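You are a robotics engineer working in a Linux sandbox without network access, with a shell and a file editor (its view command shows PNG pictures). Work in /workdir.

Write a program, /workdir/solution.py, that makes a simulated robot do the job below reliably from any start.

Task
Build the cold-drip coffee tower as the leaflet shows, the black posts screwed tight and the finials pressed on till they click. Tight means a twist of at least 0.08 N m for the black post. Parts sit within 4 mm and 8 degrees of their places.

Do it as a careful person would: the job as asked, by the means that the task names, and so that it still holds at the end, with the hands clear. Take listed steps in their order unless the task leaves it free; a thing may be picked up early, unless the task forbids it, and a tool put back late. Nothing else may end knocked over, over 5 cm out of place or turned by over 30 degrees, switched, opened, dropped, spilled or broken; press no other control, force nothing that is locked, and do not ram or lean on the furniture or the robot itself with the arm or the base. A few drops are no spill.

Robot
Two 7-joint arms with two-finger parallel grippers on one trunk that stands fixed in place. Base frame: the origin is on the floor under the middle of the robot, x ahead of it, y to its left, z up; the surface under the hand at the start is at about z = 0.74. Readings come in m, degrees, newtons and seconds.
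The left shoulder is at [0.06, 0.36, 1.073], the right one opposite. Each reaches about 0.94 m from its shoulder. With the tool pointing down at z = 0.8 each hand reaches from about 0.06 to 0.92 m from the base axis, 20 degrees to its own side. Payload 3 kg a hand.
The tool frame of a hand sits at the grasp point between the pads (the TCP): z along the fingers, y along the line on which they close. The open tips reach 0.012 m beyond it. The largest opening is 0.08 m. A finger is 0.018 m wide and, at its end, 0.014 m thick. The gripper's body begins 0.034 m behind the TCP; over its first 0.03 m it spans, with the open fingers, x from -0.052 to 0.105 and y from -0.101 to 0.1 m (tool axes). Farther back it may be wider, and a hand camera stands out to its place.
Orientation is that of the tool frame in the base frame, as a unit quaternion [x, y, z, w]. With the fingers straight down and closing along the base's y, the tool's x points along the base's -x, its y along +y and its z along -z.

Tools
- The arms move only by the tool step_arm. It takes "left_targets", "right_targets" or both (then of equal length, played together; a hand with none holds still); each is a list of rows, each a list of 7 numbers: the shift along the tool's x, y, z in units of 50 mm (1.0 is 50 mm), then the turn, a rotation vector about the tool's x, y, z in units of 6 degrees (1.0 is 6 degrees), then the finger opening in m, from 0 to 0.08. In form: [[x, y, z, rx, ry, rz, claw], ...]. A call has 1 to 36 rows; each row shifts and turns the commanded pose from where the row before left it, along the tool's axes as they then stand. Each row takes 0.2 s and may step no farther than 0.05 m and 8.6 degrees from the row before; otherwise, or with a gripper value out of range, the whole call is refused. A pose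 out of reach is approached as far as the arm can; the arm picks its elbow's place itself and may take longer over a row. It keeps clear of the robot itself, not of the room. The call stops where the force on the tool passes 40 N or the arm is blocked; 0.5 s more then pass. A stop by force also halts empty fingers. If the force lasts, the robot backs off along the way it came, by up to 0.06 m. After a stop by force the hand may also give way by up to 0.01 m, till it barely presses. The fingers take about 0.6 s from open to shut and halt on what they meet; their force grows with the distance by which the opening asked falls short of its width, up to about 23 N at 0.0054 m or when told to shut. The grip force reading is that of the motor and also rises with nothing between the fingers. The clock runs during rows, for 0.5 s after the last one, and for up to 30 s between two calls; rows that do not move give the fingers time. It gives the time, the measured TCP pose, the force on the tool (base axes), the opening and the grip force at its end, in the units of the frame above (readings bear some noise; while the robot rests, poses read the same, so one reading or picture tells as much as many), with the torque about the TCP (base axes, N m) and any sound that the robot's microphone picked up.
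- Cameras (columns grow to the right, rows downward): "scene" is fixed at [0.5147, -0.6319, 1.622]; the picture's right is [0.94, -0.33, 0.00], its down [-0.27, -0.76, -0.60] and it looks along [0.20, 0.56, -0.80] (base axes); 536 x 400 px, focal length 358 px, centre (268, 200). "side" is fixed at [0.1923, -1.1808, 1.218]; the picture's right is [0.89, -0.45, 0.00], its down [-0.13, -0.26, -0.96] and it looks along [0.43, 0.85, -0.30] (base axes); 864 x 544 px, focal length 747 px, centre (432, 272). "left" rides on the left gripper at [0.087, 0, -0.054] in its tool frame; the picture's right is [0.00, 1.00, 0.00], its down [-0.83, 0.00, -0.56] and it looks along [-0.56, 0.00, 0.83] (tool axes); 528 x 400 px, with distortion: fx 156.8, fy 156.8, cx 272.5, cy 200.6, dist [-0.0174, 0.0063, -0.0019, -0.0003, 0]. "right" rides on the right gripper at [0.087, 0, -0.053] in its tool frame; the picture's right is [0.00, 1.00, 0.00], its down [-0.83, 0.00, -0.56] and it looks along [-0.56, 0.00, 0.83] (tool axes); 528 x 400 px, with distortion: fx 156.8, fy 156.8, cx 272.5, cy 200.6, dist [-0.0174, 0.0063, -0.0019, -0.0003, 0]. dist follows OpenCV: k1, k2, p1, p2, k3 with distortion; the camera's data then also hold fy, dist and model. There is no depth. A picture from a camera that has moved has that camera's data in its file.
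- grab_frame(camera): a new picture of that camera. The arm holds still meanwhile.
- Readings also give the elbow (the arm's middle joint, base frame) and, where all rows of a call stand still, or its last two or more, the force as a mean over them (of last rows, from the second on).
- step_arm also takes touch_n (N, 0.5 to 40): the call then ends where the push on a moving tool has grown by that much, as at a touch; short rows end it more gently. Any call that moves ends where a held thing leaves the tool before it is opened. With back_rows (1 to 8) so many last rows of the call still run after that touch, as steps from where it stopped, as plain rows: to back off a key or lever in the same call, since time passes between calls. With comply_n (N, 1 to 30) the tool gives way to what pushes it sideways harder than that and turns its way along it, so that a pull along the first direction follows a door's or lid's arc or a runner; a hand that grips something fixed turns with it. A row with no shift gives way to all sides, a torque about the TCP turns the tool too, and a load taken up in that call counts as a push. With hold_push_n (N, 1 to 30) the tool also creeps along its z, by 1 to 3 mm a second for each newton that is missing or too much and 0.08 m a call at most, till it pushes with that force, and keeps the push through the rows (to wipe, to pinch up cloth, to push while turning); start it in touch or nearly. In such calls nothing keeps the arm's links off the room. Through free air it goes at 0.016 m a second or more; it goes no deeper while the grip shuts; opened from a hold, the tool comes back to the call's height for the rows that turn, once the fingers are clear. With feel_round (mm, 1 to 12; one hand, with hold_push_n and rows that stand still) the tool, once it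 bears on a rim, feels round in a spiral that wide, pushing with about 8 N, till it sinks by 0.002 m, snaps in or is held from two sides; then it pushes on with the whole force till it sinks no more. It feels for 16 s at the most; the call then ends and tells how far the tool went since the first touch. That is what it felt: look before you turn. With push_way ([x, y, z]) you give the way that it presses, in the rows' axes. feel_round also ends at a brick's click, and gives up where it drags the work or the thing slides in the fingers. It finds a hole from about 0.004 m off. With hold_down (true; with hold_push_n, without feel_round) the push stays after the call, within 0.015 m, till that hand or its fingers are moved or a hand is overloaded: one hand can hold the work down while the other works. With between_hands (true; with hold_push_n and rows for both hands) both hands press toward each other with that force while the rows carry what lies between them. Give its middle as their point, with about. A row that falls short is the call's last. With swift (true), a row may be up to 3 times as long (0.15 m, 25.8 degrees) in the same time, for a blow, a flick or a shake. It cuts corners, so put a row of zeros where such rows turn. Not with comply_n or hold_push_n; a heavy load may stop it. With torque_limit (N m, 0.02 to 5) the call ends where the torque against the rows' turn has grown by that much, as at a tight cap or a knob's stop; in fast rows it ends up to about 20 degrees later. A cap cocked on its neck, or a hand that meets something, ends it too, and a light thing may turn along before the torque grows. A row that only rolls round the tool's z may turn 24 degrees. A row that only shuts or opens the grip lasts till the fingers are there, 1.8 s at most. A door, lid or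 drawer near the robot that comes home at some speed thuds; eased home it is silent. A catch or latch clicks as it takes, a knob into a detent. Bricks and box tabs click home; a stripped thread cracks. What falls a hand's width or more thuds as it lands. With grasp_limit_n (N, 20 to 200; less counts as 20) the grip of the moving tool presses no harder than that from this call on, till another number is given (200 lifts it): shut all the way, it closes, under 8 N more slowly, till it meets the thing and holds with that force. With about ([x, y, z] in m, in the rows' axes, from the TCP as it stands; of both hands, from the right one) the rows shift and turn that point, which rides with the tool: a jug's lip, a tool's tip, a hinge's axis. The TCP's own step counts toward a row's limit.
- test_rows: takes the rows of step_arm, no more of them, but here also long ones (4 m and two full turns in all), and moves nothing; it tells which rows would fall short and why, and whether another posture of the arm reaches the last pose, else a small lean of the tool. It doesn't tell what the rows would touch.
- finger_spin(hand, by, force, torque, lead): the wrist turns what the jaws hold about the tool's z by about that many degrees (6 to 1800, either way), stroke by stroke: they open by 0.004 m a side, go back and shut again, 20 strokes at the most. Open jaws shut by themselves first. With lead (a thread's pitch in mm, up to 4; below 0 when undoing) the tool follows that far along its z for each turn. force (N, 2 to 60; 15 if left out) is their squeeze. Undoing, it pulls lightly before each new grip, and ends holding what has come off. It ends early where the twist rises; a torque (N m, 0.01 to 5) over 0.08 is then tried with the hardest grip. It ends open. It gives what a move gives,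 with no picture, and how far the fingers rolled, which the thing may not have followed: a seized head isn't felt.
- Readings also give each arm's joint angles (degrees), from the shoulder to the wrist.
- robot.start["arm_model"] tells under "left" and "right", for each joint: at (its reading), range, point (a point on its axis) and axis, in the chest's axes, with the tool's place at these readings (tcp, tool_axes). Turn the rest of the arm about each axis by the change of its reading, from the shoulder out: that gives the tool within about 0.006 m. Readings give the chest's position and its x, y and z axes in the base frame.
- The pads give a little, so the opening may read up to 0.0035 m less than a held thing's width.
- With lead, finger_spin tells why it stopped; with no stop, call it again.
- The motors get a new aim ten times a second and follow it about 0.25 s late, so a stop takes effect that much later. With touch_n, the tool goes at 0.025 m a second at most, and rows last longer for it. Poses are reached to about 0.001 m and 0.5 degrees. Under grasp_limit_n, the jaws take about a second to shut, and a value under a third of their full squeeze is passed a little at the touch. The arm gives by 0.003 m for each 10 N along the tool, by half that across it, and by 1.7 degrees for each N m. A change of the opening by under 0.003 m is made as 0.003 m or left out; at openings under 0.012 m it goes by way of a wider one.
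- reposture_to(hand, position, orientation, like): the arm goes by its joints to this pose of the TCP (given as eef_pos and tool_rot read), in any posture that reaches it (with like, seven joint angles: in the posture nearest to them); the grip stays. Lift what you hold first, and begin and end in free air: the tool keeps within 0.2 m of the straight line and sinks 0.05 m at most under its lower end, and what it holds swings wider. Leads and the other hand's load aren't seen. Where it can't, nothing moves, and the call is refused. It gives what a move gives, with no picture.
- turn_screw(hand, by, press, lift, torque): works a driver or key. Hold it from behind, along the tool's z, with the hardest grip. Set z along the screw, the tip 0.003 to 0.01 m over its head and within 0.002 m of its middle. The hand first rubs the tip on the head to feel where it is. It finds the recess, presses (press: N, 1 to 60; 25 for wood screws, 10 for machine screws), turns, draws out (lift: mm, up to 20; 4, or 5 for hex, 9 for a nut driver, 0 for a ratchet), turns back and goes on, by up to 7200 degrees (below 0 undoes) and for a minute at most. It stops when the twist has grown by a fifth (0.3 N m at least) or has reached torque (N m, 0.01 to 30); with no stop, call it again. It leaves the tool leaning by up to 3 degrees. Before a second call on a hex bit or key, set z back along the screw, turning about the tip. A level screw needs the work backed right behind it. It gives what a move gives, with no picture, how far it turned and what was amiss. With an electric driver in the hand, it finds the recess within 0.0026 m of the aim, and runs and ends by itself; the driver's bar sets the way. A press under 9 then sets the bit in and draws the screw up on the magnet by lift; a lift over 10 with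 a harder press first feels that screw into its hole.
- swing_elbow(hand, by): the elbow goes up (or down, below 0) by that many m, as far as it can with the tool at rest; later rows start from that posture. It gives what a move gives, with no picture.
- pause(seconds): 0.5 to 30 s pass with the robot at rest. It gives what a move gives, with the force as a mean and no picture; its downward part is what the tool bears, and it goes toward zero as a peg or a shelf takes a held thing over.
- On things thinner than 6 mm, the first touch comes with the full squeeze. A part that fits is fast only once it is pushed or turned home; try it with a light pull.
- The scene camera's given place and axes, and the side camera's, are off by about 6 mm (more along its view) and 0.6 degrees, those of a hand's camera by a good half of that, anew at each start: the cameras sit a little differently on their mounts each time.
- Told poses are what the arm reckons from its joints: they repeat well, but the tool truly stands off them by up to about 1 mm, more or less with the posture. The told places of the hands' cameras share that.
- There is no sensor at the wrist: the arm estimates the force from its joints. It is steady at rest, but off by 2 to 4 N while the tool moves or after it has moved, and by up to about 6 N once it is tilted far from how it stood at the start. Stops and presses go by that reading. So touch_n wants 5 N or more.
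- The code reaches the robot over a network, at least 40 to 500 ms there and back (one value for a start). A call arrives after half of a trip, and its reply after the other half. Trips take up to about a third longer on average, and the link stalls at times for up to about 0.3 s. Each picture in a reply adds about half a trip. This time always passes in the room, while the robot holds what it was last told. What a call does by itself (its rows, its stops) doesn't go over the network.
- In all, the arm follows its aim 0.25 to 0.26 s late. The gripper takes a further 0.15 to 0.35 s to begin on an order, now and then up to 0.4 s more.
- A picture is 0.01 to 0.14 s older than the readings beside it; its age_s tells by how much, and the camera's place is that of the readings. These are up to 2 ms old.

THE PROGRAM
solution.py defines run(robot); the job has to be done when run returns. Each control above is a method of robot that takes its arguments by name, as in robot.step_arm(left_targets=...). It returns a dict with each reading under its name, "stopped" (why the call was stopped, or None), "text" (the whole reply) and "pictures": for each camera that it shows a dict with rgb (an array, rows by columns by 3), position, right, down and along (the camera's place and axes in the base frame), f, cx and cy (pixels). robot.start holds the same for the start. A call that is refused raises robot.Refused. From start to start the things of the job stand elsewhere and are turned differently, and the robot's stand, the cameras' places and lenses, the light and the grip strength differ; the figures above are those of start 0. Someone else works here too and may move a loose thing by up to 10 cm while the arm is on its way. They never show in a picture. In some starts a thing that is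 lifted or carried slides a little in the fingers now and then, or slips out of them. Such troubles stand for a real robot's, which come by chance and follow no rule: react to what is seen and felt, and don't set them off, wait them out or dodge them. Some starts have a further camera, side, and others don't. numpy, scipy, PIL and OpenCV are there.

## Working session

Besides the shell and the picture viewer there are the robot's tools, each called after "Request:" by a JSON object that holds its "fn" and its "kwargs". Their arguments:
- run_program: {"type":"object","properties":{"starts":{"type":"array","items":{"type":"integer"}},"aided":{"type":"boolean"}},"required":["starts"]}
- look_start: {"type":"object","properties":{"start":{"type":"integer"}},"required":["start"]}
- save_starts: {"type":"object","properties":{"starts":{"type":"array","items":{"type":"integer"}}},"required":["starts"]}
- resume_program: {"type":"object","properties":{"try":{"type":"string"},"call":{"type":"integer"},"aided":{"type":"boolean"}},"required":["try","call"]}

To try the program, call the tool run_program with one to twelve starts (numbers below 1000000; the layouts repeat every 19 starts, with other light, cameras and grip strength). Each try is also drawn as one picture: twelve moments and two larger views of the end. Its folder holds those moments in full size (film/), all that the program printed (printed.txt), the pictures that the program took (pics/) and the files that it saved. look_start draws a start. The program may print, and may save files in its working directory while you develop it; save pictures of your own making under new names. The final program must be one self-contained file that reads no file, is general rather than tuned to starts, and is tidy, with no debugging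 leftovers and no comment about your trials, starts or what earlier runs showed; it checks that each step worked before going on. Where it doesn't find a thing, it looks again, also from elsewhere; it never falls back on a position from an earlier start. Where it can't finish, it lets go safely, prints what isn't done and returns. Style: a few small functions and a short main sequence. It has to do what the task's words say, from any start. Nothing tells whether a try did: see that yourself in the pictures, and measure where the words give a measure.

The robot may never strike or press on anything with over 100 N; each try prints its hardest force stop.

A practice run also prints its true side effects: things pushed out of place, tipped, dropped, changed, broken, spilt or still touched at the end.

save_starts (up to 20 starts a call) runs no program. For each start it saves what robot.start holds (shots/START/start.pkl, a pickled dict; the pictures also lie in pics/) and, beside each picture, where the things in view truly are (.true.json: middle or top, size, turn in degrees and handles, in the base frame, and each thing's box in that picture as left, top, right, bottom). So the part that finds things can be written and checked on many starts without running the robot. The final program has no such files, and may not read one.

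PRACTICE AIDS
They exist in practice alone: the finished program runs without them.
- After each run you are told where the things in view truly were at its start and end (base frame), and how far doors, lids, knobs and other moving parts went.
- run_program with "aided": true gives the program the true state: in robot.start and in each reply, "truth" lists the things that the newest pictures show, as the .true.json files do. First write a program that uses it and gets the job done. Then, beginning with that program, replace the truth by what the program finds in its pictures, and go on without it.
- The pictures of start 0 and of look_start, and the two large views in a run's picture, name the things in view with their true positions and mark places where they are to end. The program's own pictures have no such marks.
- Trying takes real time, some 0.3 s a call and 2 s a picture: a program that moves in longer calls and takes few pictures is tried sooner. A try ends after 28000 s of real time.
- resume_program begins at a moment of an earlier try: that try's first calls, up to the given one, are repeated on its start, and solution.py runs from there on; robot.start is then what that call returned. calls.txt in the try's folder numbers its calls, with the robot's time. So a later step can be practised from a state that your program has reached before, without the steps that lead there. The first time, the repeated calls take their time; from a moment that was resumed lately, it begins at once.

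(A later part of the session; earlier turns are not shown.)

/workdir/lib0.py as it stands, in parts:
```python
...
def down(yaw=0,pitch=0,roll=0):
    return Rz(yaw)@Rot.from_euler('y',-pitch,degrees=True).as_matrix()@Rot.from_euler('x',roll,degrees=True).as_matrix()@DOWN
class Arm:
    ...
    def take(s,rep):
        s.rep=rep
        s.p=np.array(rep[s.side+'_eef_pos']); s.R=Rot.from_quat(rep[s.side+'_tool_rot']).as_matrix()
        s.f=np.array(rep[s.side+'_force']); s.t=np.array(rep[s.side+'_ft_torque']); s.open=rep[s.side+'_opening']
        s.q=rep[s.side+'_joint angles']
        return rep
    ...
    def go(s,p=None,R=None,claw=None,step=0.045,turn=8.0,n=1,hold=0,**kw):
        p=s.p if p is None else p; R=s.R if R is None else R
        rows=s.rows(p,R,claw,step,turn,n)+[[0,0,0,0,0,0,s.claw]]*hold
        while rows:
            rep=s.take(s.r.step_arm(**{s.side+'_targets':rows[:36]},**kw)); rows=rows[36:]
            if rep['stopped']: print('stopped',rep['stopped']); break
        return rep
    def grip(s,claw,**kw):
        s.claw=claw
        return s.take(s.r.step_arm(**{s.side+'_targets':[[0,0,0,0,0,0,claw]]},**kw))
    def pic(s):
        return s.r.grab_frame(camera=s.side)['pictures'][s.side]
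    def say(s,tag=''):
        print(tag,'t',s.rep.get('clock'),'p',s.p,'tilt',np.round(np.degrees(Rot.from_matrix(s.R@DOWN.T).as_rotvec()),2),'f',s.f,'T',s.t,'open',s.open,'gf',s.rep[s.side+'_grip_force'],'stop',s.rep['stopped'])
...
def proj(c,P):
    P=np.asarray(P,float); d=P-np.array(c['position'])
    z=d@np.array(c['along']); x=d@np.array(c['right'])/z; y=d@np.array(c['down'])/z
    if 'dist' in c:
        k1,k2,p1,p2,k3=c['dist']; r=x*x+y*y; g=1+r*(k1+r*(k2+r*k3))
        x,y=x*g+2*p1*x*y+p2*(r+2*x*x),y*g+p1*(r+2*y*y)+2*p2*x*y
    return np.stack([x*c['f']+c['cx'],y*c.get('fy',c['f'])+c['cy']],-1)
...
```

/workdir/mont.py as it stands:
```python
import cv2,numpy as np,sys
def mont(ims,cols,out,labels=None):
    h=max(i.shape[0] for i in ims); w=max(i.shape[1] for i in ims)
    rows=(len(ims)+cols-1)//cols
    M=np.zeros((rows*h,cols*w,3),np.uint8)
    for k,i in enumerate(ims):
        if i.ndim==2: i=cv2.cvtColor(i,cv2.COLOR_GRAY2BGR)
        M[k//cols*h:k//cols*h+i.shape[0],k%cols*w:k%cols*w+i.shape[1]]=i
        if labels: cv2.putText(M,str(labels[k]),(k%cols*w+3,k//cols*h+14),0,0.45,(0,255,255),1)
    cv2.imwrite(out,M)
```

View /workdir/pics/m1.png

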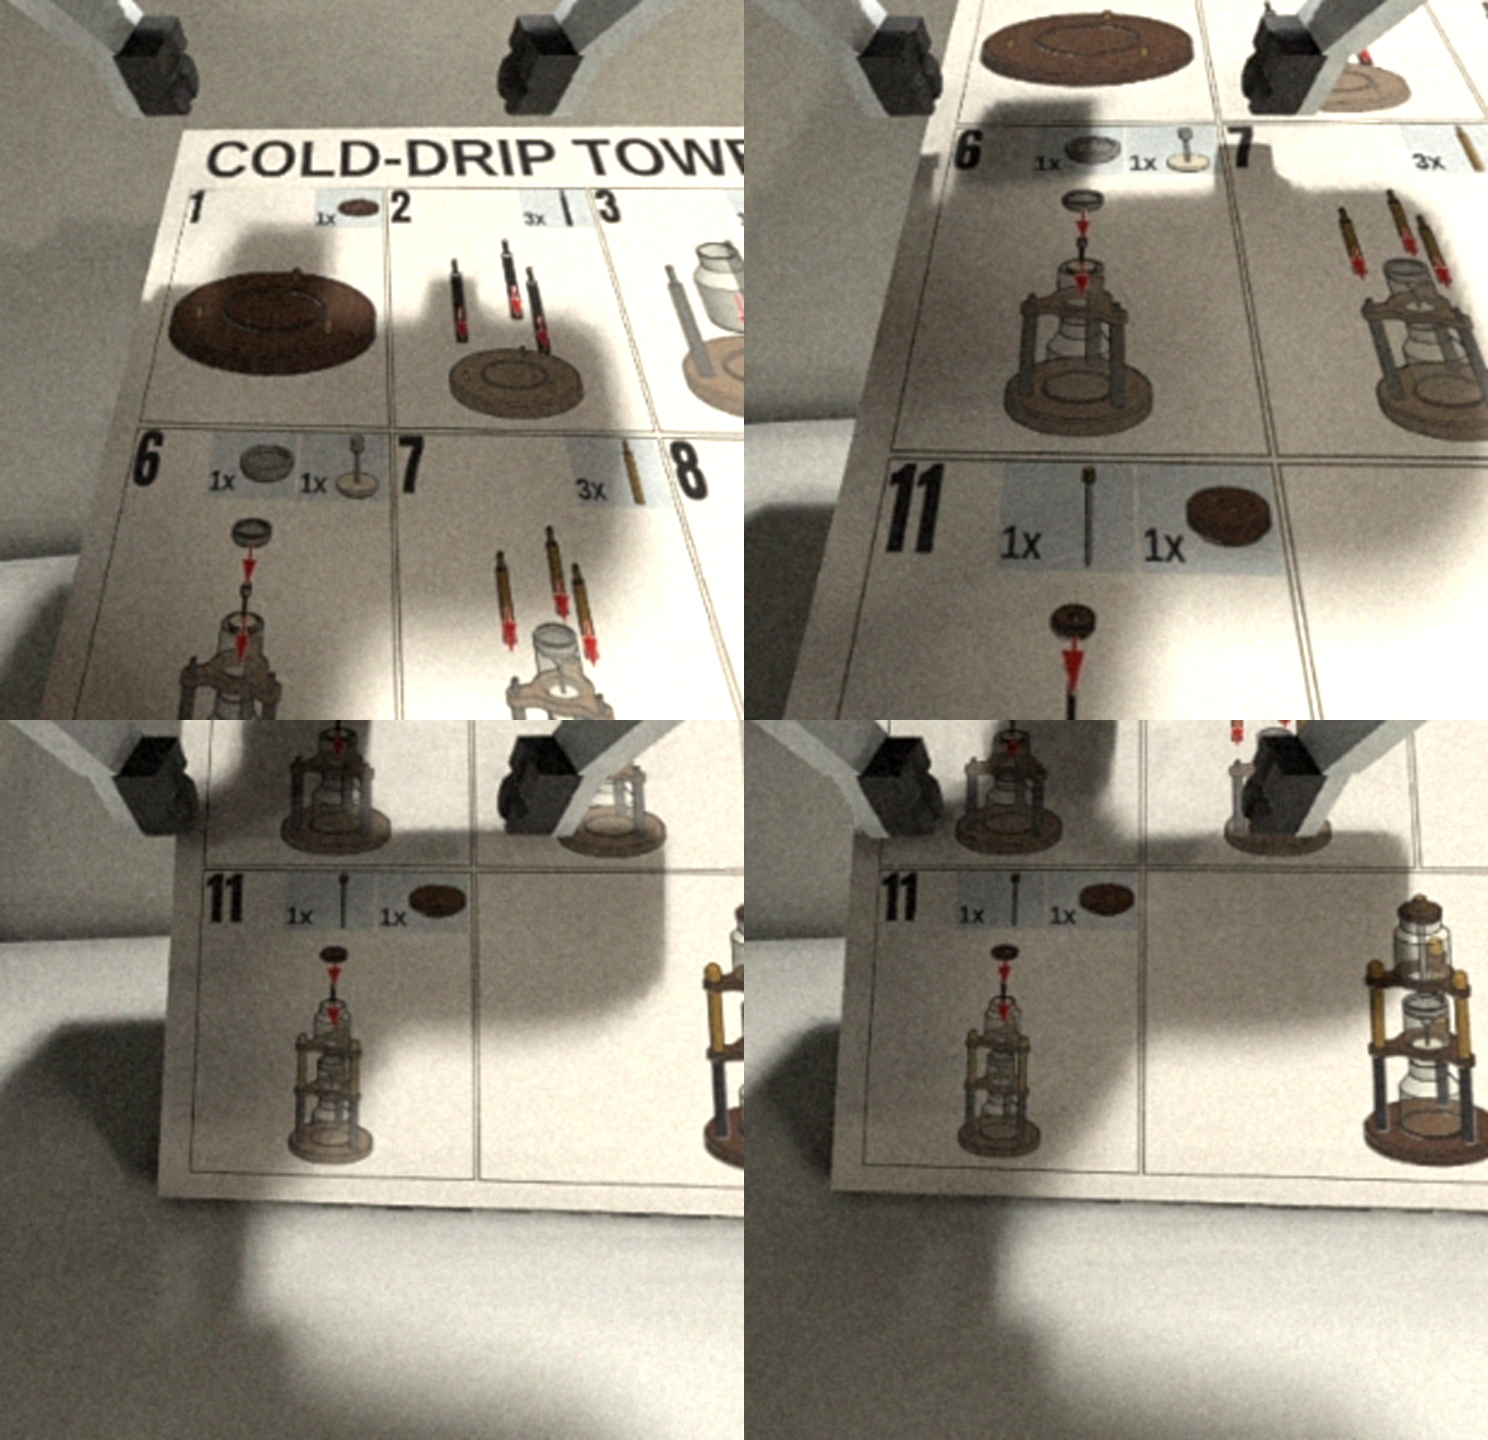

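```bash
cd /workdir; cat lib0.py > solution.py; cat >> solution.py <<'E'
import sys
def run(robot):
    sys.stdout=open('log.txt','w')
    L=Arm(robot,'left'); A=Arm(robot,'right')
    pics={}
    L.go([0.45,0.45,1.1],down())
    c=robot.start['pictures']['side']
    S=np.array(c['position'])+0.22*np.array([0.626,0.78,0]); S[2]=c['position'][2]-0.02
    for name,(x,y,z,op) in dict(lid=(0.453,-0.152,0.755,.075),fin=(0.474,-0.215,0.756,0.04),filt=(0.436,-0.381,0.785,0.04),needle=(0.561,-0.307,0.868,0.04),cup=(0.525,-0.436,0.792,0.08),flask=(0.65,-0.554,0.832,0.08),carafe=(0.712,-0.374,0.824,0.08),spr=(0.784,-0.17,0.755,0.08)).items():
        yaw=-30 if name!='lid' else 60
        A.go([x,y,1.0],down(yaw),op); A.go([x,y,z+0.04],hold=1); pics[name+'_pre']=A.pic(); A.go([x,y,z],step=0.02,hold=1); A.say(name)
        A.grip(0); A.say('grip'); pics[name+'_grip']=A.pic()
        A.go([x,y,z+0.05],step=0.015); A.go([x,y,1.08]); A.say('up'); pics[name+'_up']=A.pic()
        A.go([0.4,-0.6,1.12],down(-40))
        A.go(S+[0,0,0.0 if name not in('needle',) else 0.02],down(-38.7),hold=2); A.say('show')
        pics[name+'_side']=robot.grab_frame(camera='side')['pictures']['side']; pics[name+'_side']['tool']=(A.p,A.R)
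        A.go(S+[0,0,-0.05],down(-38.7,0,-50),hold=2); A.say('show')
        pics[name+'_under']=robot.grab_frame(camera='side')['pictures']['side']; pics[name+'_under']['tool']=(A.p,A.R)
        A.go([0.4,-0.6,1.12],down(-40))
        A.go([x,y,1.08],down(yaw)); A.go([x,y,z+0.08]); A.go([x,y,z+0.001],step=0.015); A.grip(op); A.go([x,y,1.0])
    pickle.dump(pics,open('e1.pkl','wb'))
    sys.stdout.flush()
E
```

```text
(no output)
```

Request:
{"fn": "run_program", "kwargs": {"starts": [15]}}

```text
start 15: the program ran to its end; ended at 240 s after 161 calls; force stops 0; side effects: none; picture: runs/005_start15/film.png
truly, at the start (base frame, m): tower base middle [0.602, -0.107, 0.756], turned 3.0 degrees; three-armed shelf middle [0.525, 0.095, 0.745], turned 35.0 degrees; three-armed shelf middle [0.722, 0.098, 0.745], turned 136.0 degrees; brass post middle [0.626, 0.277, 0.805], turned -78.0 degrees; brass post middle [0.684, 0.289, 0.805], turned -78.0 degrees; brass post middle [0.743, 0.301, 0.805], turned -78.0 degrees; small carafe middle [0.712, -0.374, 0.784], turned -116.0 degrees; grounds cup middle [0.525, -0.436, 0.77], turned 123.0 degrees; ceramic filter middle [0.436, -0.381, 0.765], turned 142.0 degrees; sprinkler plate middle [0.784, -0.17, 0.747], turned 21.0 degrees; water flask middle [0.65, -0.554, 0.788], turned 114.0 degrees; flask lid middle [0.453, -0.152, 0.748], turned -19.0 degrees; drip needle middle [0.561, -0.307, 0.813], turned -52.0 degrees; black post middle [0.615, 0.328, 0.816], turned -78.0 degrees; brass finial middle [0.474, -0.215, 0.75], turned 98.0 degrees; black post middle [0.674, 0.34, 0.816], turned -78.0 degrees
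truly, at the end (base frame, m): tower base middle [0.602, -0.107, 0.756], turned 3.0 degrees; three-armed shelf middle [0.525, 0.095, 0.745], turned 35.0 degrees; three-armed shelf middle [0.722, 0.098, 0.745], turned 136.0 degrees; brass post middle [0.626, 0.277, 0.805], turned -78.0 degrees; brass post middle [0.684, 0.289, 0.805], turned -78.0 degrees; brass post middle [0.743, 0.301, 0.805], turned -78.0 degrees; small carafe middle [0.712, -0.374, 0.784], turned -115.0 degrees; grounds cup middle [0.525, -0.436, 0.77], turned 123.0 degrees; ceramic filter middle [0.435, -0.381, 0.765], turned 141.0 degrees; sprinkler plate middle [0.785, -0.171, 0.747], turned 21.0 degrees; water flask middle [0.65, -0.554, 0.788], turned 113.0 degrees; flask lid middle [0.452, -0.153, 0.748], turned -17.0 degrees; drip needle middle [0.56, -0.307, 0.813], turned -52.0 degrees; black post middle [0.615, 0.328, 0.816], turned -78.0 degrees; brass finial middle [0.474, -0.215, 0.75], turned 98.0 degrees; black post middle [0.674, 0.34, 0.816], turned -78.0 degrees
```

```bash
cd /workdir; R=$(ls -d runs/* | tail -1); cut -c1-150 $R/log.txt | grep -v show; python3 -c "
import pickle,cv2,glob
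from mont import *
p=pickle.load(open(sorted(glob.glob('runs/*/e1.pkl'))[-1],'rb'))
ks=[k for k in p if 'side' in k]
mont([p[k]['rgb'][:,232:632,::-1] for k in ks],4,'pics/m1.png',ks)
ks=[k for k in p if 'under' in k]
mont([p[k]['rgb'][:,232:632,::-1] for k in ks],4,'pics/m2.png',ks)
"
```

```text
lid t 9.0 p [ 0.4526 -0.1516  0.755 ] tilt [ 0.12  0.   60.1 ] f [-2.1  1.1  1.5] T [-0.15 -0.24 -0.06] open 0.0749 gf 0.0 stop None
grip t 10.7 p [ 0.4527 -0.1515  0.7553] tilt [ 0.12  0.   60.1 ] f [-1.9  1.4  2.2] T [-0.13 -0.21 -0.06] open 0.054 gf 38.4 stop None
up t 14.2 p [ 0.4519 -0.1511  1.08  ] tilt [ 0.12  0.   60.1 ] f [ 0.1 -0.8 -2. ] T [0.12 0.18 0.01] open 0.0536 gf 37.2 stop None
fin t 42.3 p [ 0.4741 -0.215   0.7558] tilt [ -0.23   0.   -30.27] f [-0.7  1.6 -1.2] T [-0.22  0.06  0.18] open 0.0396 gf 0.0 stop None
grip t 43.5 p [ 0.4741 -0.215   0.7558] tilt [ -0.23   0.   -30.27] f [-1.1  1.6 -1.4] T [-0.25  0.01  0.21] open 0.0187 gf 38.8 stop None
up t 47.0 p [ 0.4741 -0.2147  1.0797] tilt [ -0.23   0.   -30.13] f [-0.2  0.9 -1.1] T [-0.03  0.12 -0.02] open 0.0187 gf 38.9 stop None
filt t 71.9 p [ 0.4362 -0.3821  0.7849] tilt [  0.12   0.35 -30.27] f [-0.9  0.8  1.8] T [-0.22  0.03  0.1 ] open 0.04 gf 0.0 stop None
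grip t 73.1 p [ 0.4361 -0.3821  0.7849] tilt [  0.12   0.35 -30.27] f [-1.   0.7  1.7] T [-0.22  0.05  0.08] open 0.0119 gf 38.8 stop None
up t 76.4 p [ 0.4353 -0.3807  1.0805] tilt [  0.12   0.46 -30.27] f [-0.6  1.8 -1.2] T [-0.19  0.05  0.08] open 0.0119 gf 38.6 stop None
needle t 98.9 p [ 0.561  -0.3077  0.8681] tilt [  0.     0.23 -29.91] f [-0.8  1.2 -0.3] T [-0.15  0.2   0.  ] open 0.04 gf 0.0 stop None
grip t 100.3 p [ 0.561  -0.3075  0.8682] tilt [  0.     0.23 -29.91] f [-0.7  1.3  0. ] T [-0.14  0.19  0.  ] open 0.0173 gf 38.7 stop None
up t 103.3 p [ 0.5606 -0.3073  1.0804] tilt [  0.     0.23 -29.91] f [ 0.8  0.7 -1.8] T [-0.04  0.26 -0.02] open 0.0173 gf 39.0 stop None
cup t 127.6 p [ 0.5249 -0.4362  0.7917] tilt [ -0.12   0.12 -29.91] f [0.3 1.6 1.5] T [-0.2   0.11  0.02] open 0.0799 gf 0.2 stop None
grip t 129.3 p [ 0.5248 -0.4362  0.7918] tilt [ -0.23   0.   -29.91] f [0.5 1.7 1.4] T [-0.21  0.13  0.03] open 0.0576 gf 39.3 stop None
up t 132.6 p [ 0.5249 -0.4368  1.0786] tilt [ -0.12   0.12 -29.91] f [ 0.9  1.9 -1.9] T [-0.21  0.17 -0.01] open 0.0576 gf 39.4 stop None
flask t 156.2 p [ 0.6501 -0.5542  0.832 ] tilt [  0.12   0.12 -30.13] f [-0.8  0.9  0. ] T [-0.08 -0.1   0.17] open 0.0796 gf 0.1 stop None
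grip t 157.9 p [ 0.6499 -0.554   0.8328] tilt [  0.     0.   -30.27] f [-0.6  1.5  2.7] T [-0.09 -0.02  0.14] open 0.0515 gf 38.9 stop None
up t 161.1 p [ 0.6502 -0.5543  1.0807] tilt [  0.12   0.12 -30.13] f [-0.8  0.9 -3.4] T [-0.05 -0.01  0.12] open 0.0515 gf 39.2 stop None
carafe t 183.6 p [ 0.7116 -0.374   0.8252] tilt [  0.12  -0.12 -30.13] f [-0.9  1.2  0.4] T [-0.06  0.06  0.1 ] open 0.0799 gf 0.0 stop None
grip t 185.3 p [ 0.7116 -0.3739  0.8253] tilt [  0.    -0.12 -30.13] f [-1.1  1.6  1. ] T [-0.04  0.03  0.13] open 0.0475 gf 38.9 stop None
up t 188.6 p [ 0.7121 -0.3745  1.081 ] tilt [  0.12  -0.12 -30.13] f [ 0.2  2.  -0.7] T [-0.18  0.08 -0.02] open 0.0475 gf 39.1 stop None
spr t 212.6 p [ 0.7839 -0.1701  0.7552] tilt [  0.12  -0.12 -30.16] f [1.  1.4 1.3] T [-0.25  0.24  0.03] open 0.0796 gf 0.1 stop None
grip t 214.3 p [ 0.7839 -0.1702  0.7552] tilt [  0.    -0.23 -30.16] f [0.9 1.6 1.2] T [-0.23  0.24  0.  ] open 0.0562 gf 38.9 stop None
up t 218.6 p [ 0.7837 -0.1706  1.0795] tilt [  0.12  -0.12 -30.16] f [-0.9  1.3  0.1] T [-0.12 -0.12  0.04] open 0.0562 gf 38.9 stop None
```

View /workdir/pics/m1.png

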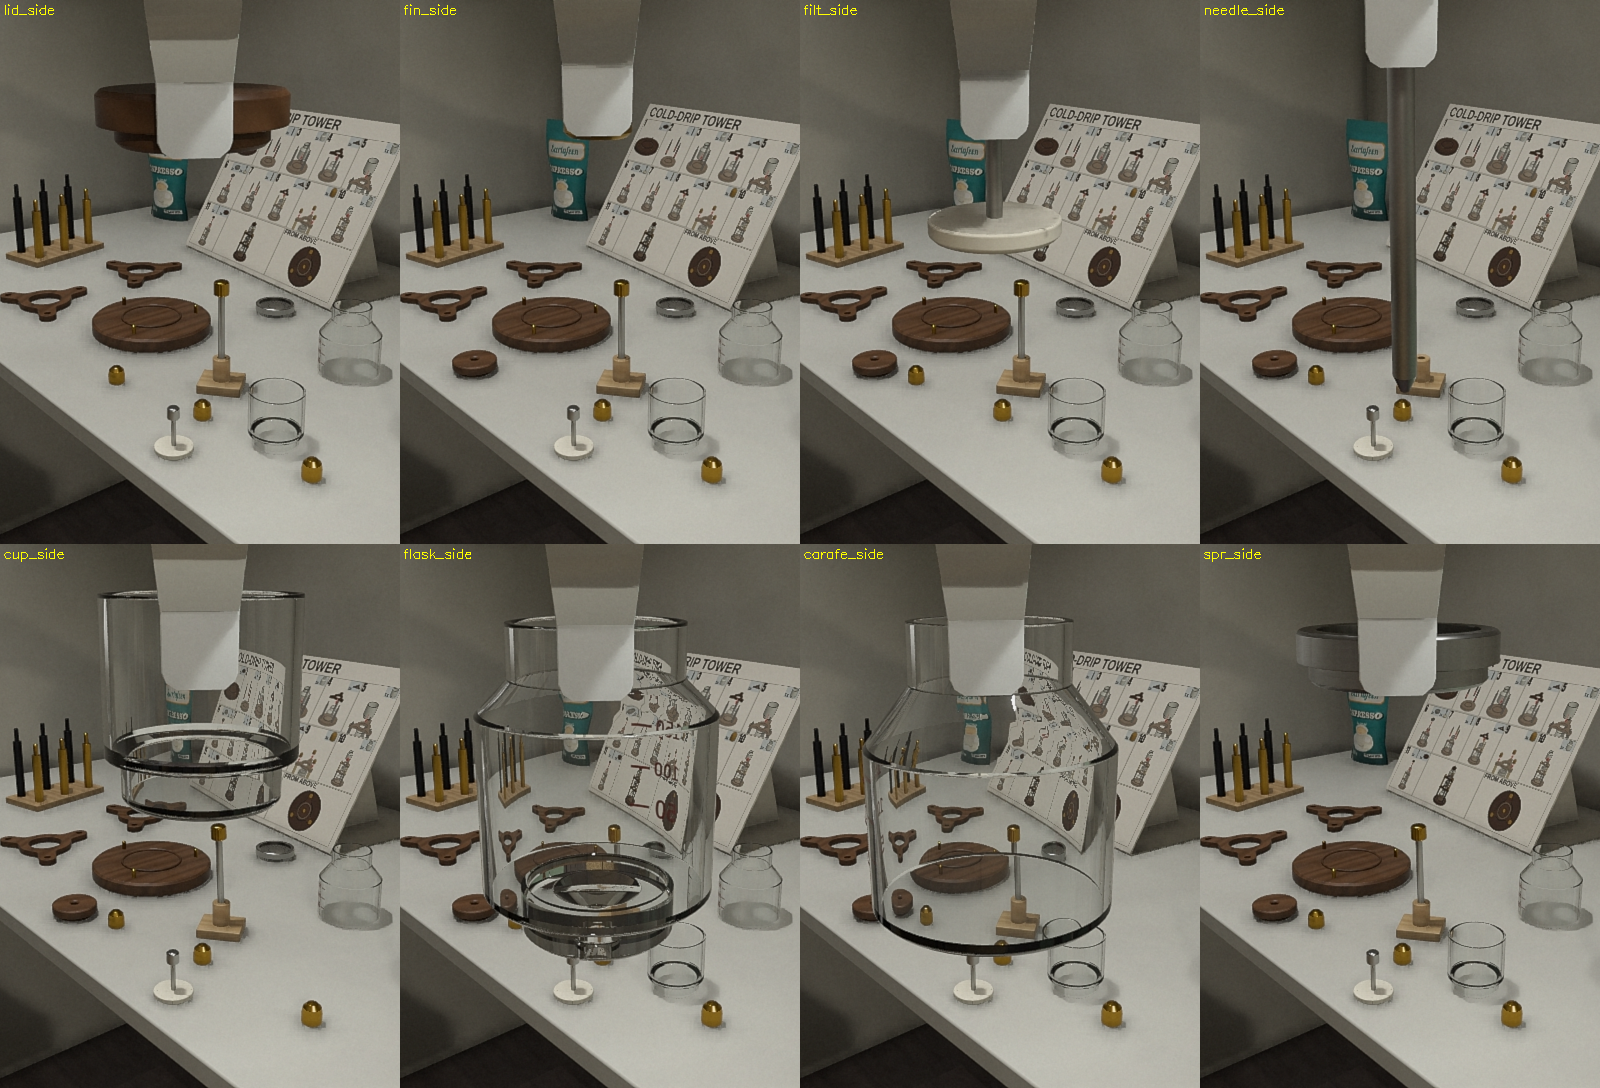

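View /workdir/pics/m2.png

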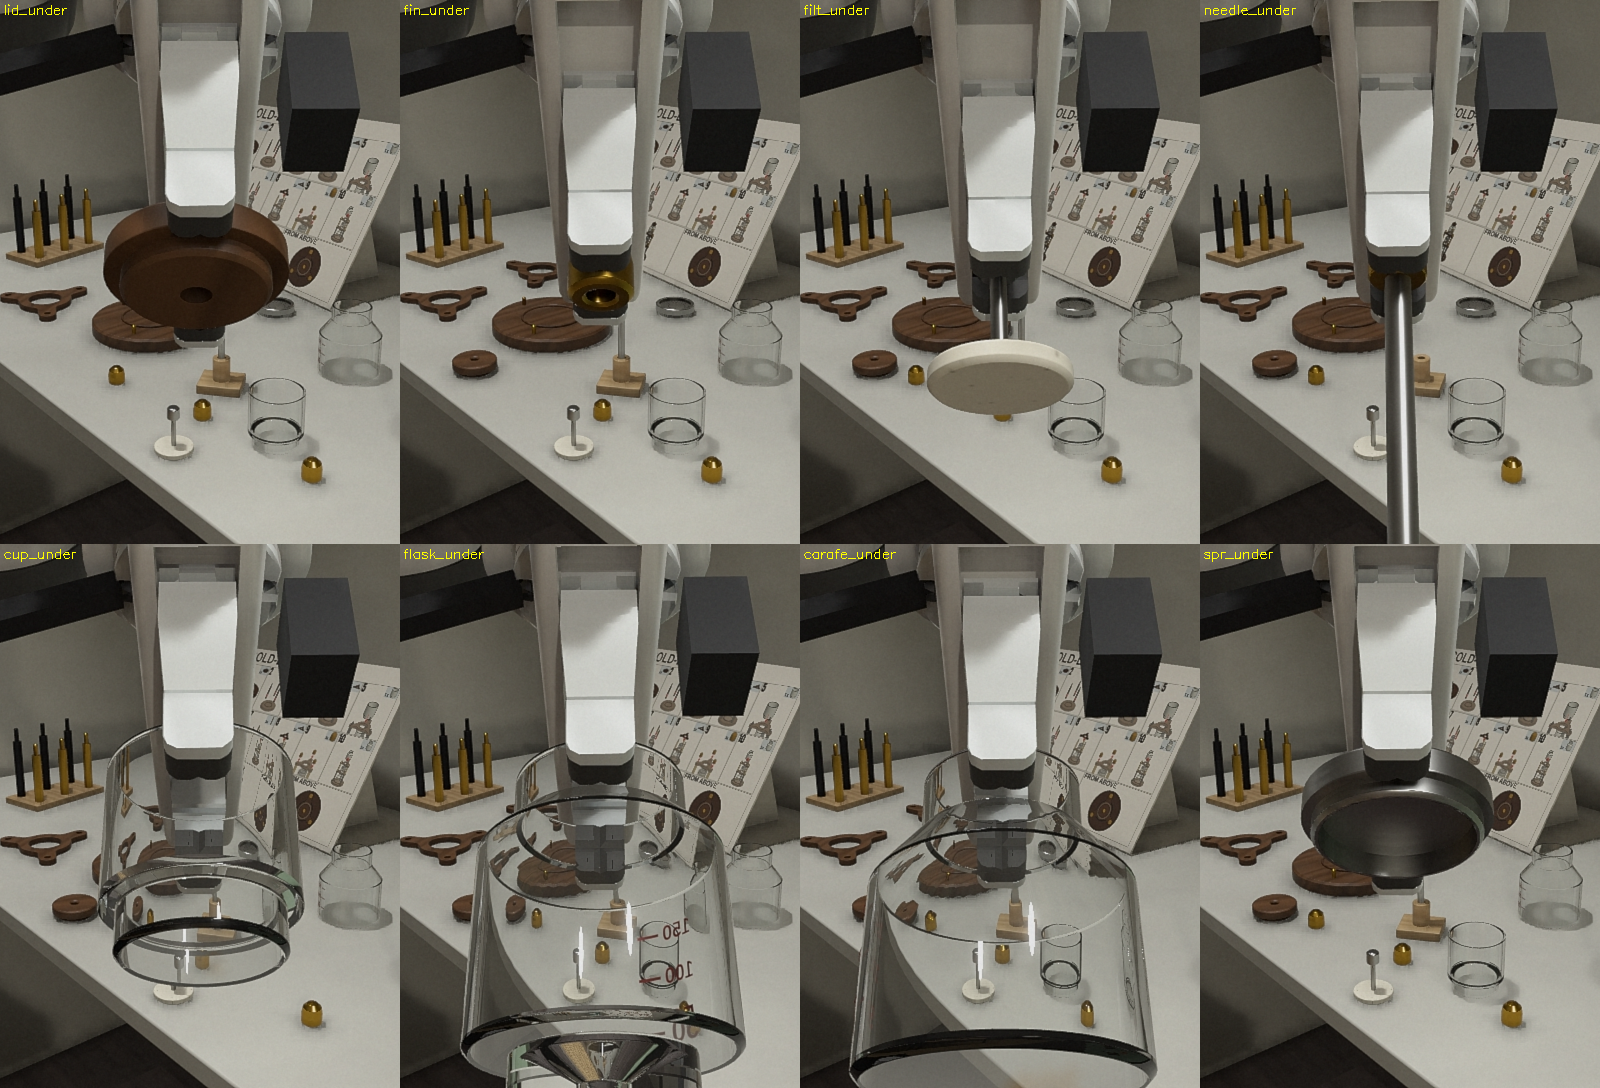

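```bash
cd /workdir; cat > rect.py <<'E'
from lib0 import *
from mont import *
def rect(c,P,x0,x1,z0,z1,s=7,gain=1.3):
    d=np.array(P)-c['position']; d[2]=0; d/=np.linalg.norm(d); u=np.array([d[1],-d[0],0])
    X,Z=np.meshgrid(np.arange(x0*s,x1*s)/s,np.arange(z1*s,z0*s,-1)/s)
    uv=proj(c,P+X[...,None]*u/1000+Z[...,None]*np.array([0,0,1e-3])).astype(np.float32)
    im=cv2.convertScaleAbs(cv2.remap(np.ascontiguousarray(c['rgb'][...,::-1]),uv[...,0],uv[...,1],cv2.INTER_CUBIC),alpha=gain)
    o=im.copy()
    for x in range(-200,200,5):
        if x0<=x<x1:
            cv2.line(o,((x-x0)*s,0),((x-x0)*s,9999),(255,255,0) if x%10==0 else (0,200,0),1)
            if x%10==0: cv2.putText(im,str(x),((x-x0)*s+2,12),0,0.4,(0,255,255))
        if z0<x<=z1:
            cv2.line(o,(0,(z1-x)*s),(9999,(z1-x)*s),(255,255,0) if x%10==0 else (0,200,0),1)
            if x%10==0: cv2.putText(im,str(x),(2,(z1-x)*s-2),0,0.4,(0,255,255))
    return cv2.addWeighted(im,0.8,o,0.2,0)
E
python3 -c "
from rect import *
p=pickle.load(open('runs/005_start15/e1.pkl','rb'))
def r(k,*a): c=p[k+'_side']; return rect(c,c['tool'][0],*a)
a=np.hstack([r(k,-45,45,-115,15,6) for k in ('cup','flask','carafe')])
b=np.hstack([r(k,-45,45,-55,15,6) for k in ('lid','spr','filt')])
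cv2.imwrite('pics/m1.png',np.vstack([a,b]))
"
```

```text
(no output)
```

View /workdir/pics/m1.png

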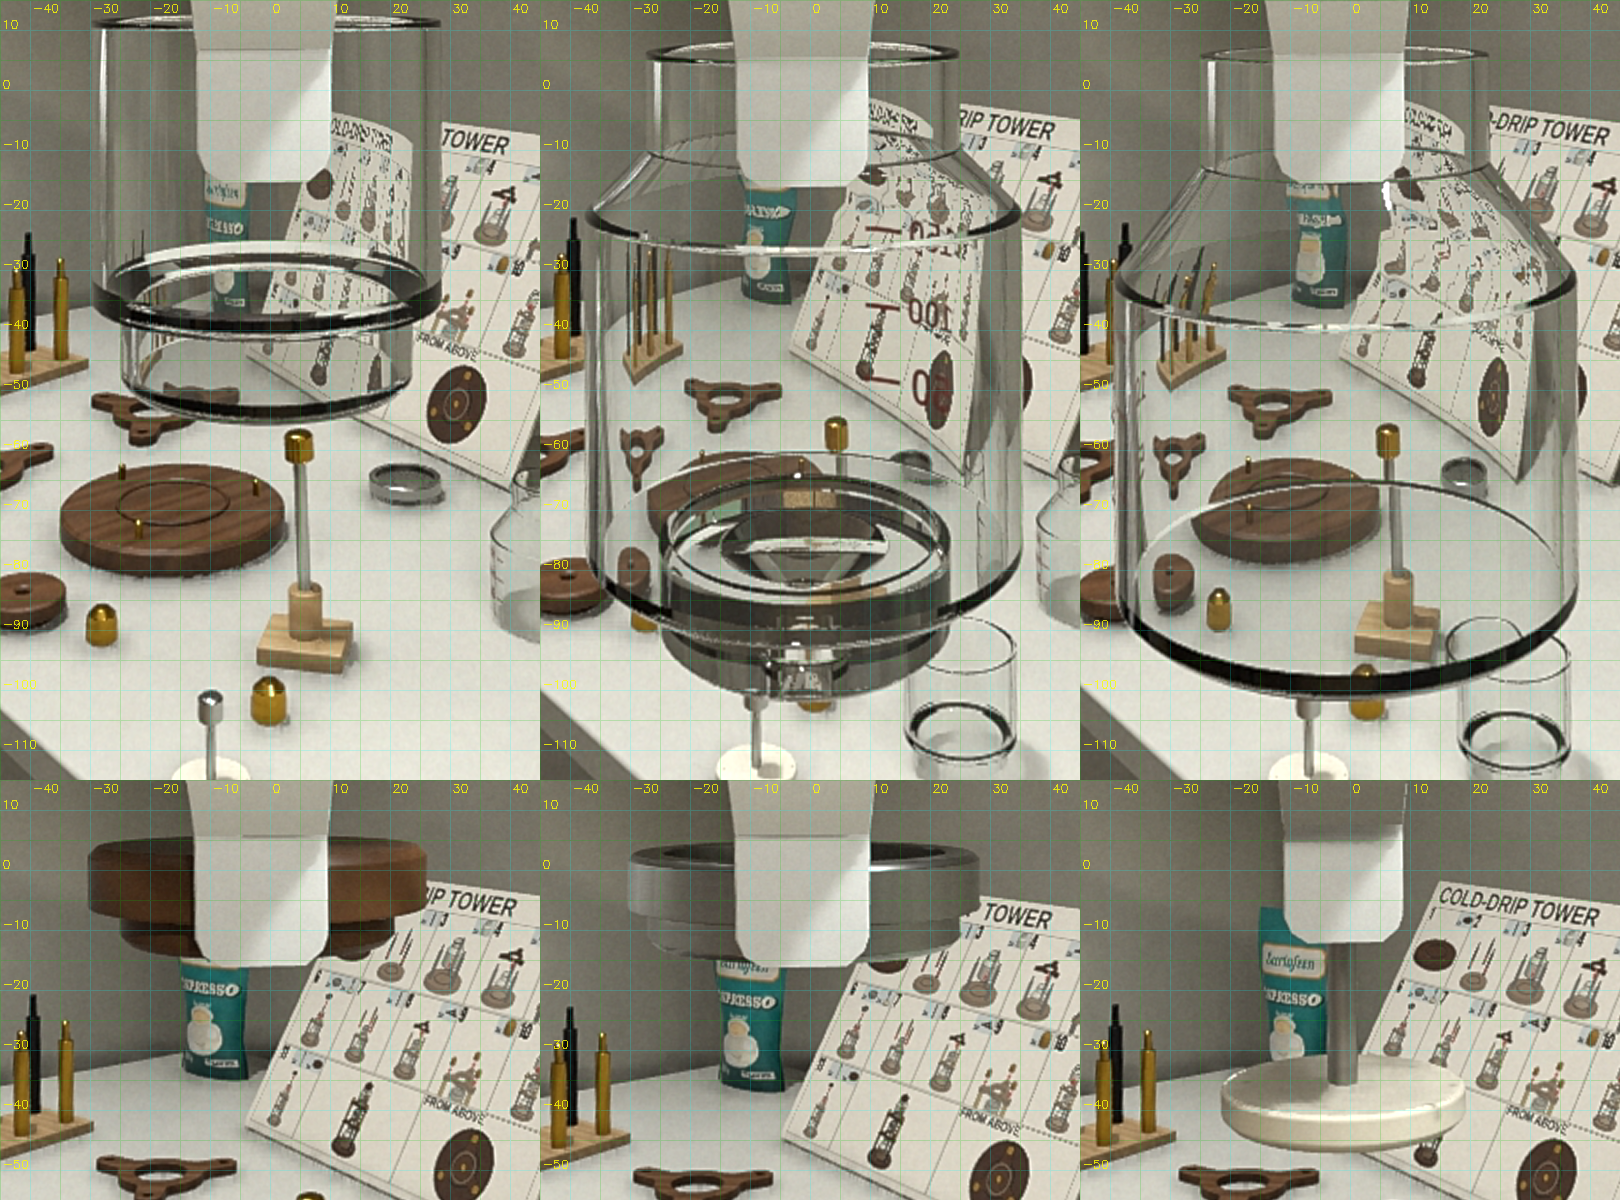

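```bash
cd /workdir; cat >> rect.py <<'E'
def top(c,P,half,s=5,gain=1.5,grid=True):
    X,Y=np.meshgrid(np.arange(-half*s,half*s)/s,np.arange(half*s,-half*s,-1)/s)
    uv=proj(c,np.array(P)+np.stack([X,Y,0*X],-1)/1000).astype(np.float32)
    im=cv2.convertScaleAbs(cv2.remap(np.ascontiguousarray(c['rgb'][...,::-1]),uv[...,0],uv[...,1],cv2.INTER_CUBIC),alpha=gain)
    if not grid: return im
    o=im.copy()
    for x in range(-200,200,10):
        if -half<=x<half:
            cv2.line(o,((x+half)*s,0),((x+half)*s,9999),(255,255,0),1); cv2.line(o,(0,(half-x)*s),(9999,(half-x)*s),(255,255,0),1)
            if x%20==0: cv2.putText(im,str(x),((x+half)*s+2,12),0,0.4,(0,255,255)); cv2.putText(im,str(x),(2,(half-x)*s-2),0,0.4,(0,255,255))
    return cv2.addWeighted(im,0.85,o,0.15,0)
E
python3 -c "
from rect import *
p=pickle.load(open('runs/003_start15/e1.pkl','rb'))
a=top(p['base'],[0.602,-0.107,0.76],90,4,2); b=top(p['shelf'],[0.525,0.095,0.75],90,4,2.5)
c=cv2.convertScaleAbs(cv2.resize(p['shelf']['rgb'][120:300,0:180,::-1],None,fx=4,fy=4,interpolation=cv2.INTER_CUBIC),alpha=1.6)
d=cv2.convertScaleAbs(cv2.resize(p['lid']['rgb'][160:340,225:405,::-1],None,fx=4,fy=4,interpolation=cv2.INTER_CUBIC),alpha=2)
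mont([a,b,c,d],2,'pics/m1.png')
"
```

```text
(no output)
```

View /workdir/pics/m1.png

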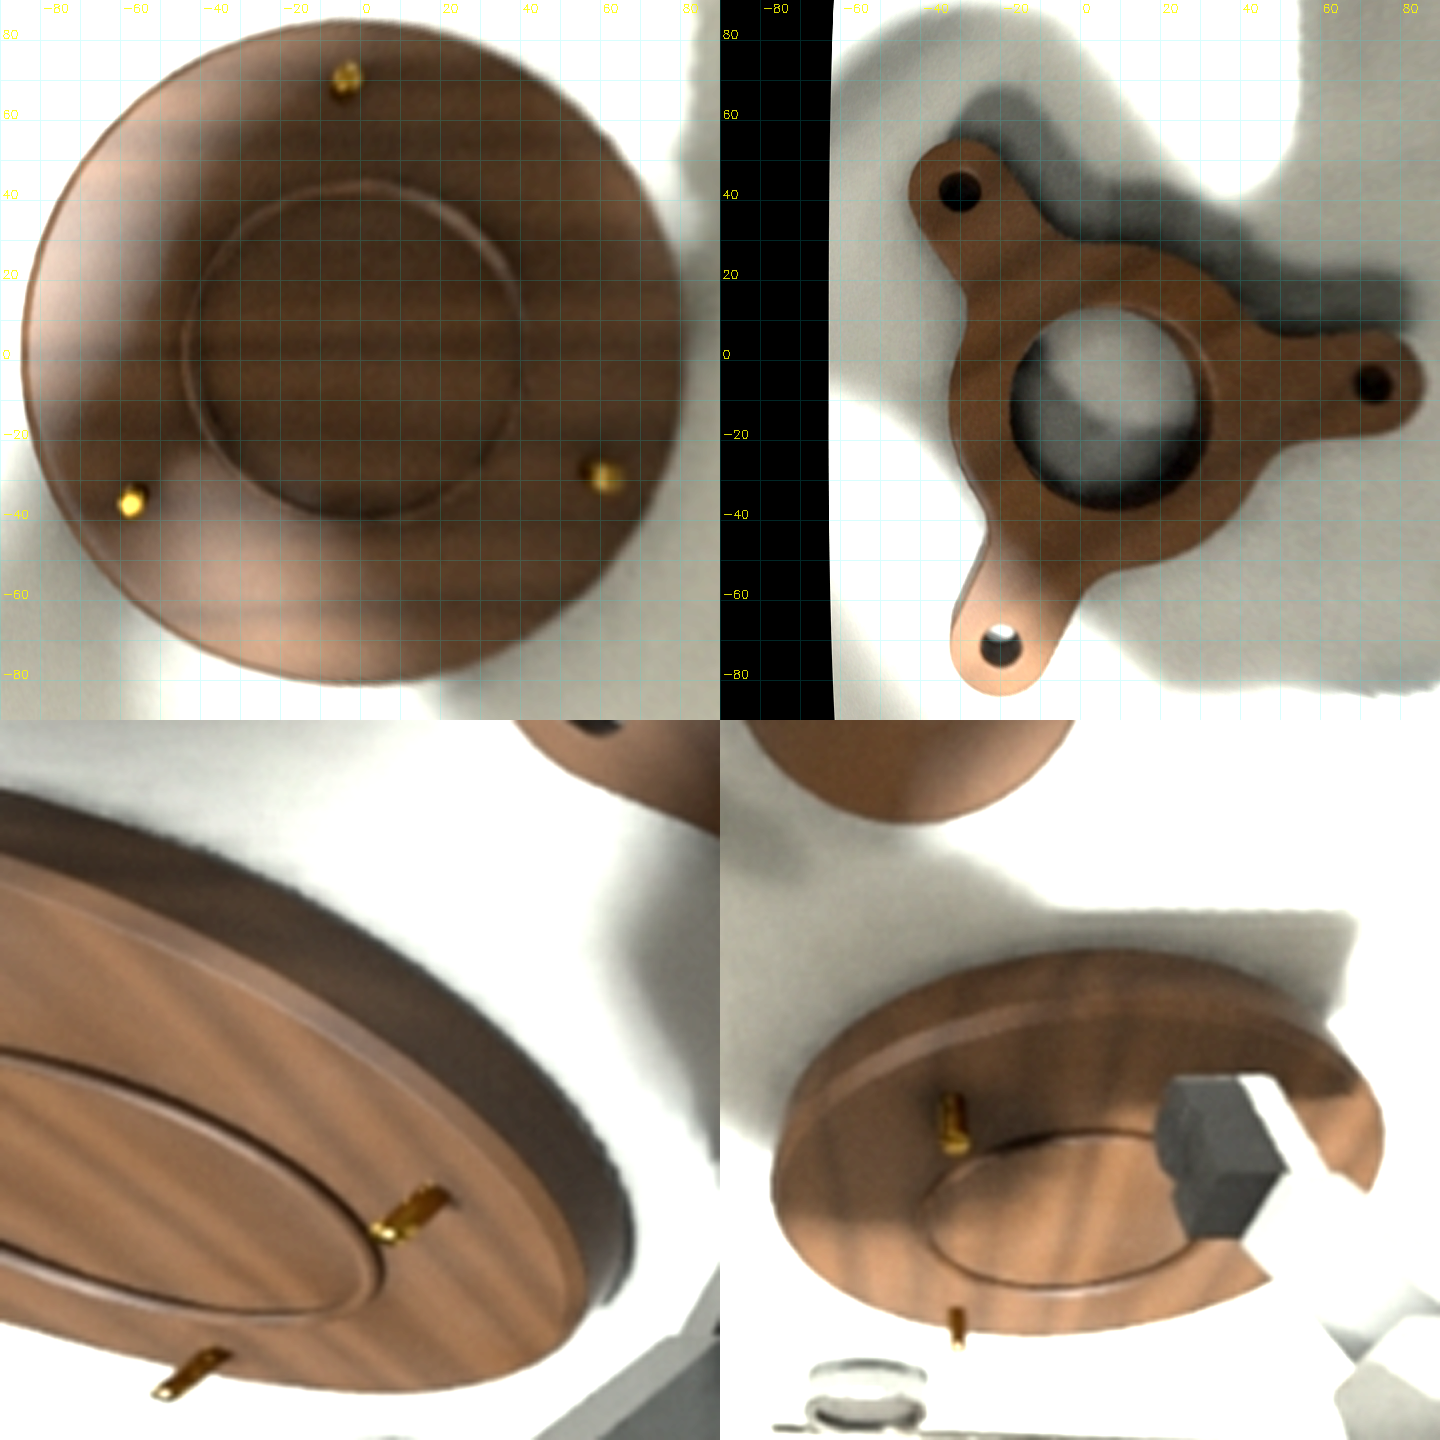

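```bash
cd /workdir; cat lib0.py > solution.py; cat >> solution.py <<'E'
import sys,time
def extra(rep):
    return ' | '.join(l for l in rep['text'].split('\n') if not l.startswith(('left_','right_','chest','clock')))
def run(robot):
    sys.stdout=open('log.txt','w',buffering=1); t0=time.time()
    L=Arm(robot,'left'); A=Arm(robot,'right')
    pics={}
    def pic(a,k): pics[k]=a.pic(); pics[k]['tool']=(a.p,a.R); pics[k]['open']=a.open
    def say(a,k): a.say(k); print('     wall %.0f'%(time.time()-t0),extra(a.rep),[k for k in a.rep if not k.startswith(('left_','right_','chest','clock'))])
    print(robot.start['pictures']['left']['position'],L.p, time.time())
    B=np.array([0.602,-0.107,0.76])
    A.go([0.4,-0.5,1.05],down())
    L.go([0.615,0.328,0.95],down(12),0.04); L.go([0.615,0.328,0.90],hold=1); pic(L,'pre'); L.go([0.615,0.328,0.851],step=0.02,hold=1); say(L,'at'); pic(L,'open'); L.grip(0); say(L,'grip'); pic(L,'grip')
    L.go(L.p+[0,0,0.03],step=0.01); say(L,'lift');L.go(L.p+[0,0,0.07]); pic(L,'up')
    S=B+0.064*np.array([np.cos(np.radians(93)),np.sin(np.radians(93)),0])
    L.go([S[0],S[1],0.95],down(-30)); L.go([S[0],S[1],0.851-0.752+0.772+0.006],hold=1); say(L,'above'); pic(L,'above')
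    L.go(L.p-[0,0,0.02],step=0.003,touch_n=6); say(L,'touch'); pic(L,'touch')
    L.take(robot.step_arm(left_targets=[[0,0,0,0,0,0,0]]*3,hold_push_n=8,feel_round=4)); say(L,'feel'); pic(L,'feel')
    for i in range(3):
        L.take(robot.finger_spin(hand='left',by=720,force=20,torque=0.12,lead=1.0)); say(L,'spin'); 
        if 'tight' in L.rep['text'] or L.rep['stopped']: break
    pic(L,'spun')
    L.grip(0); L.go(L.p+[0,0,0.003],n=3,hold=2); say(L,'pull')
    L.go(L.p+[0.01,0.065,0],step=0.005,hold=2); say(L,'drag')
    L.grip(0.04); L.go(L.p+[0,0,0.1]); pic(L,'end')
    pickle.dump(pics,open('e1.pkl','wb'))
    print(time.time())
E
```

```text
(no output)
```

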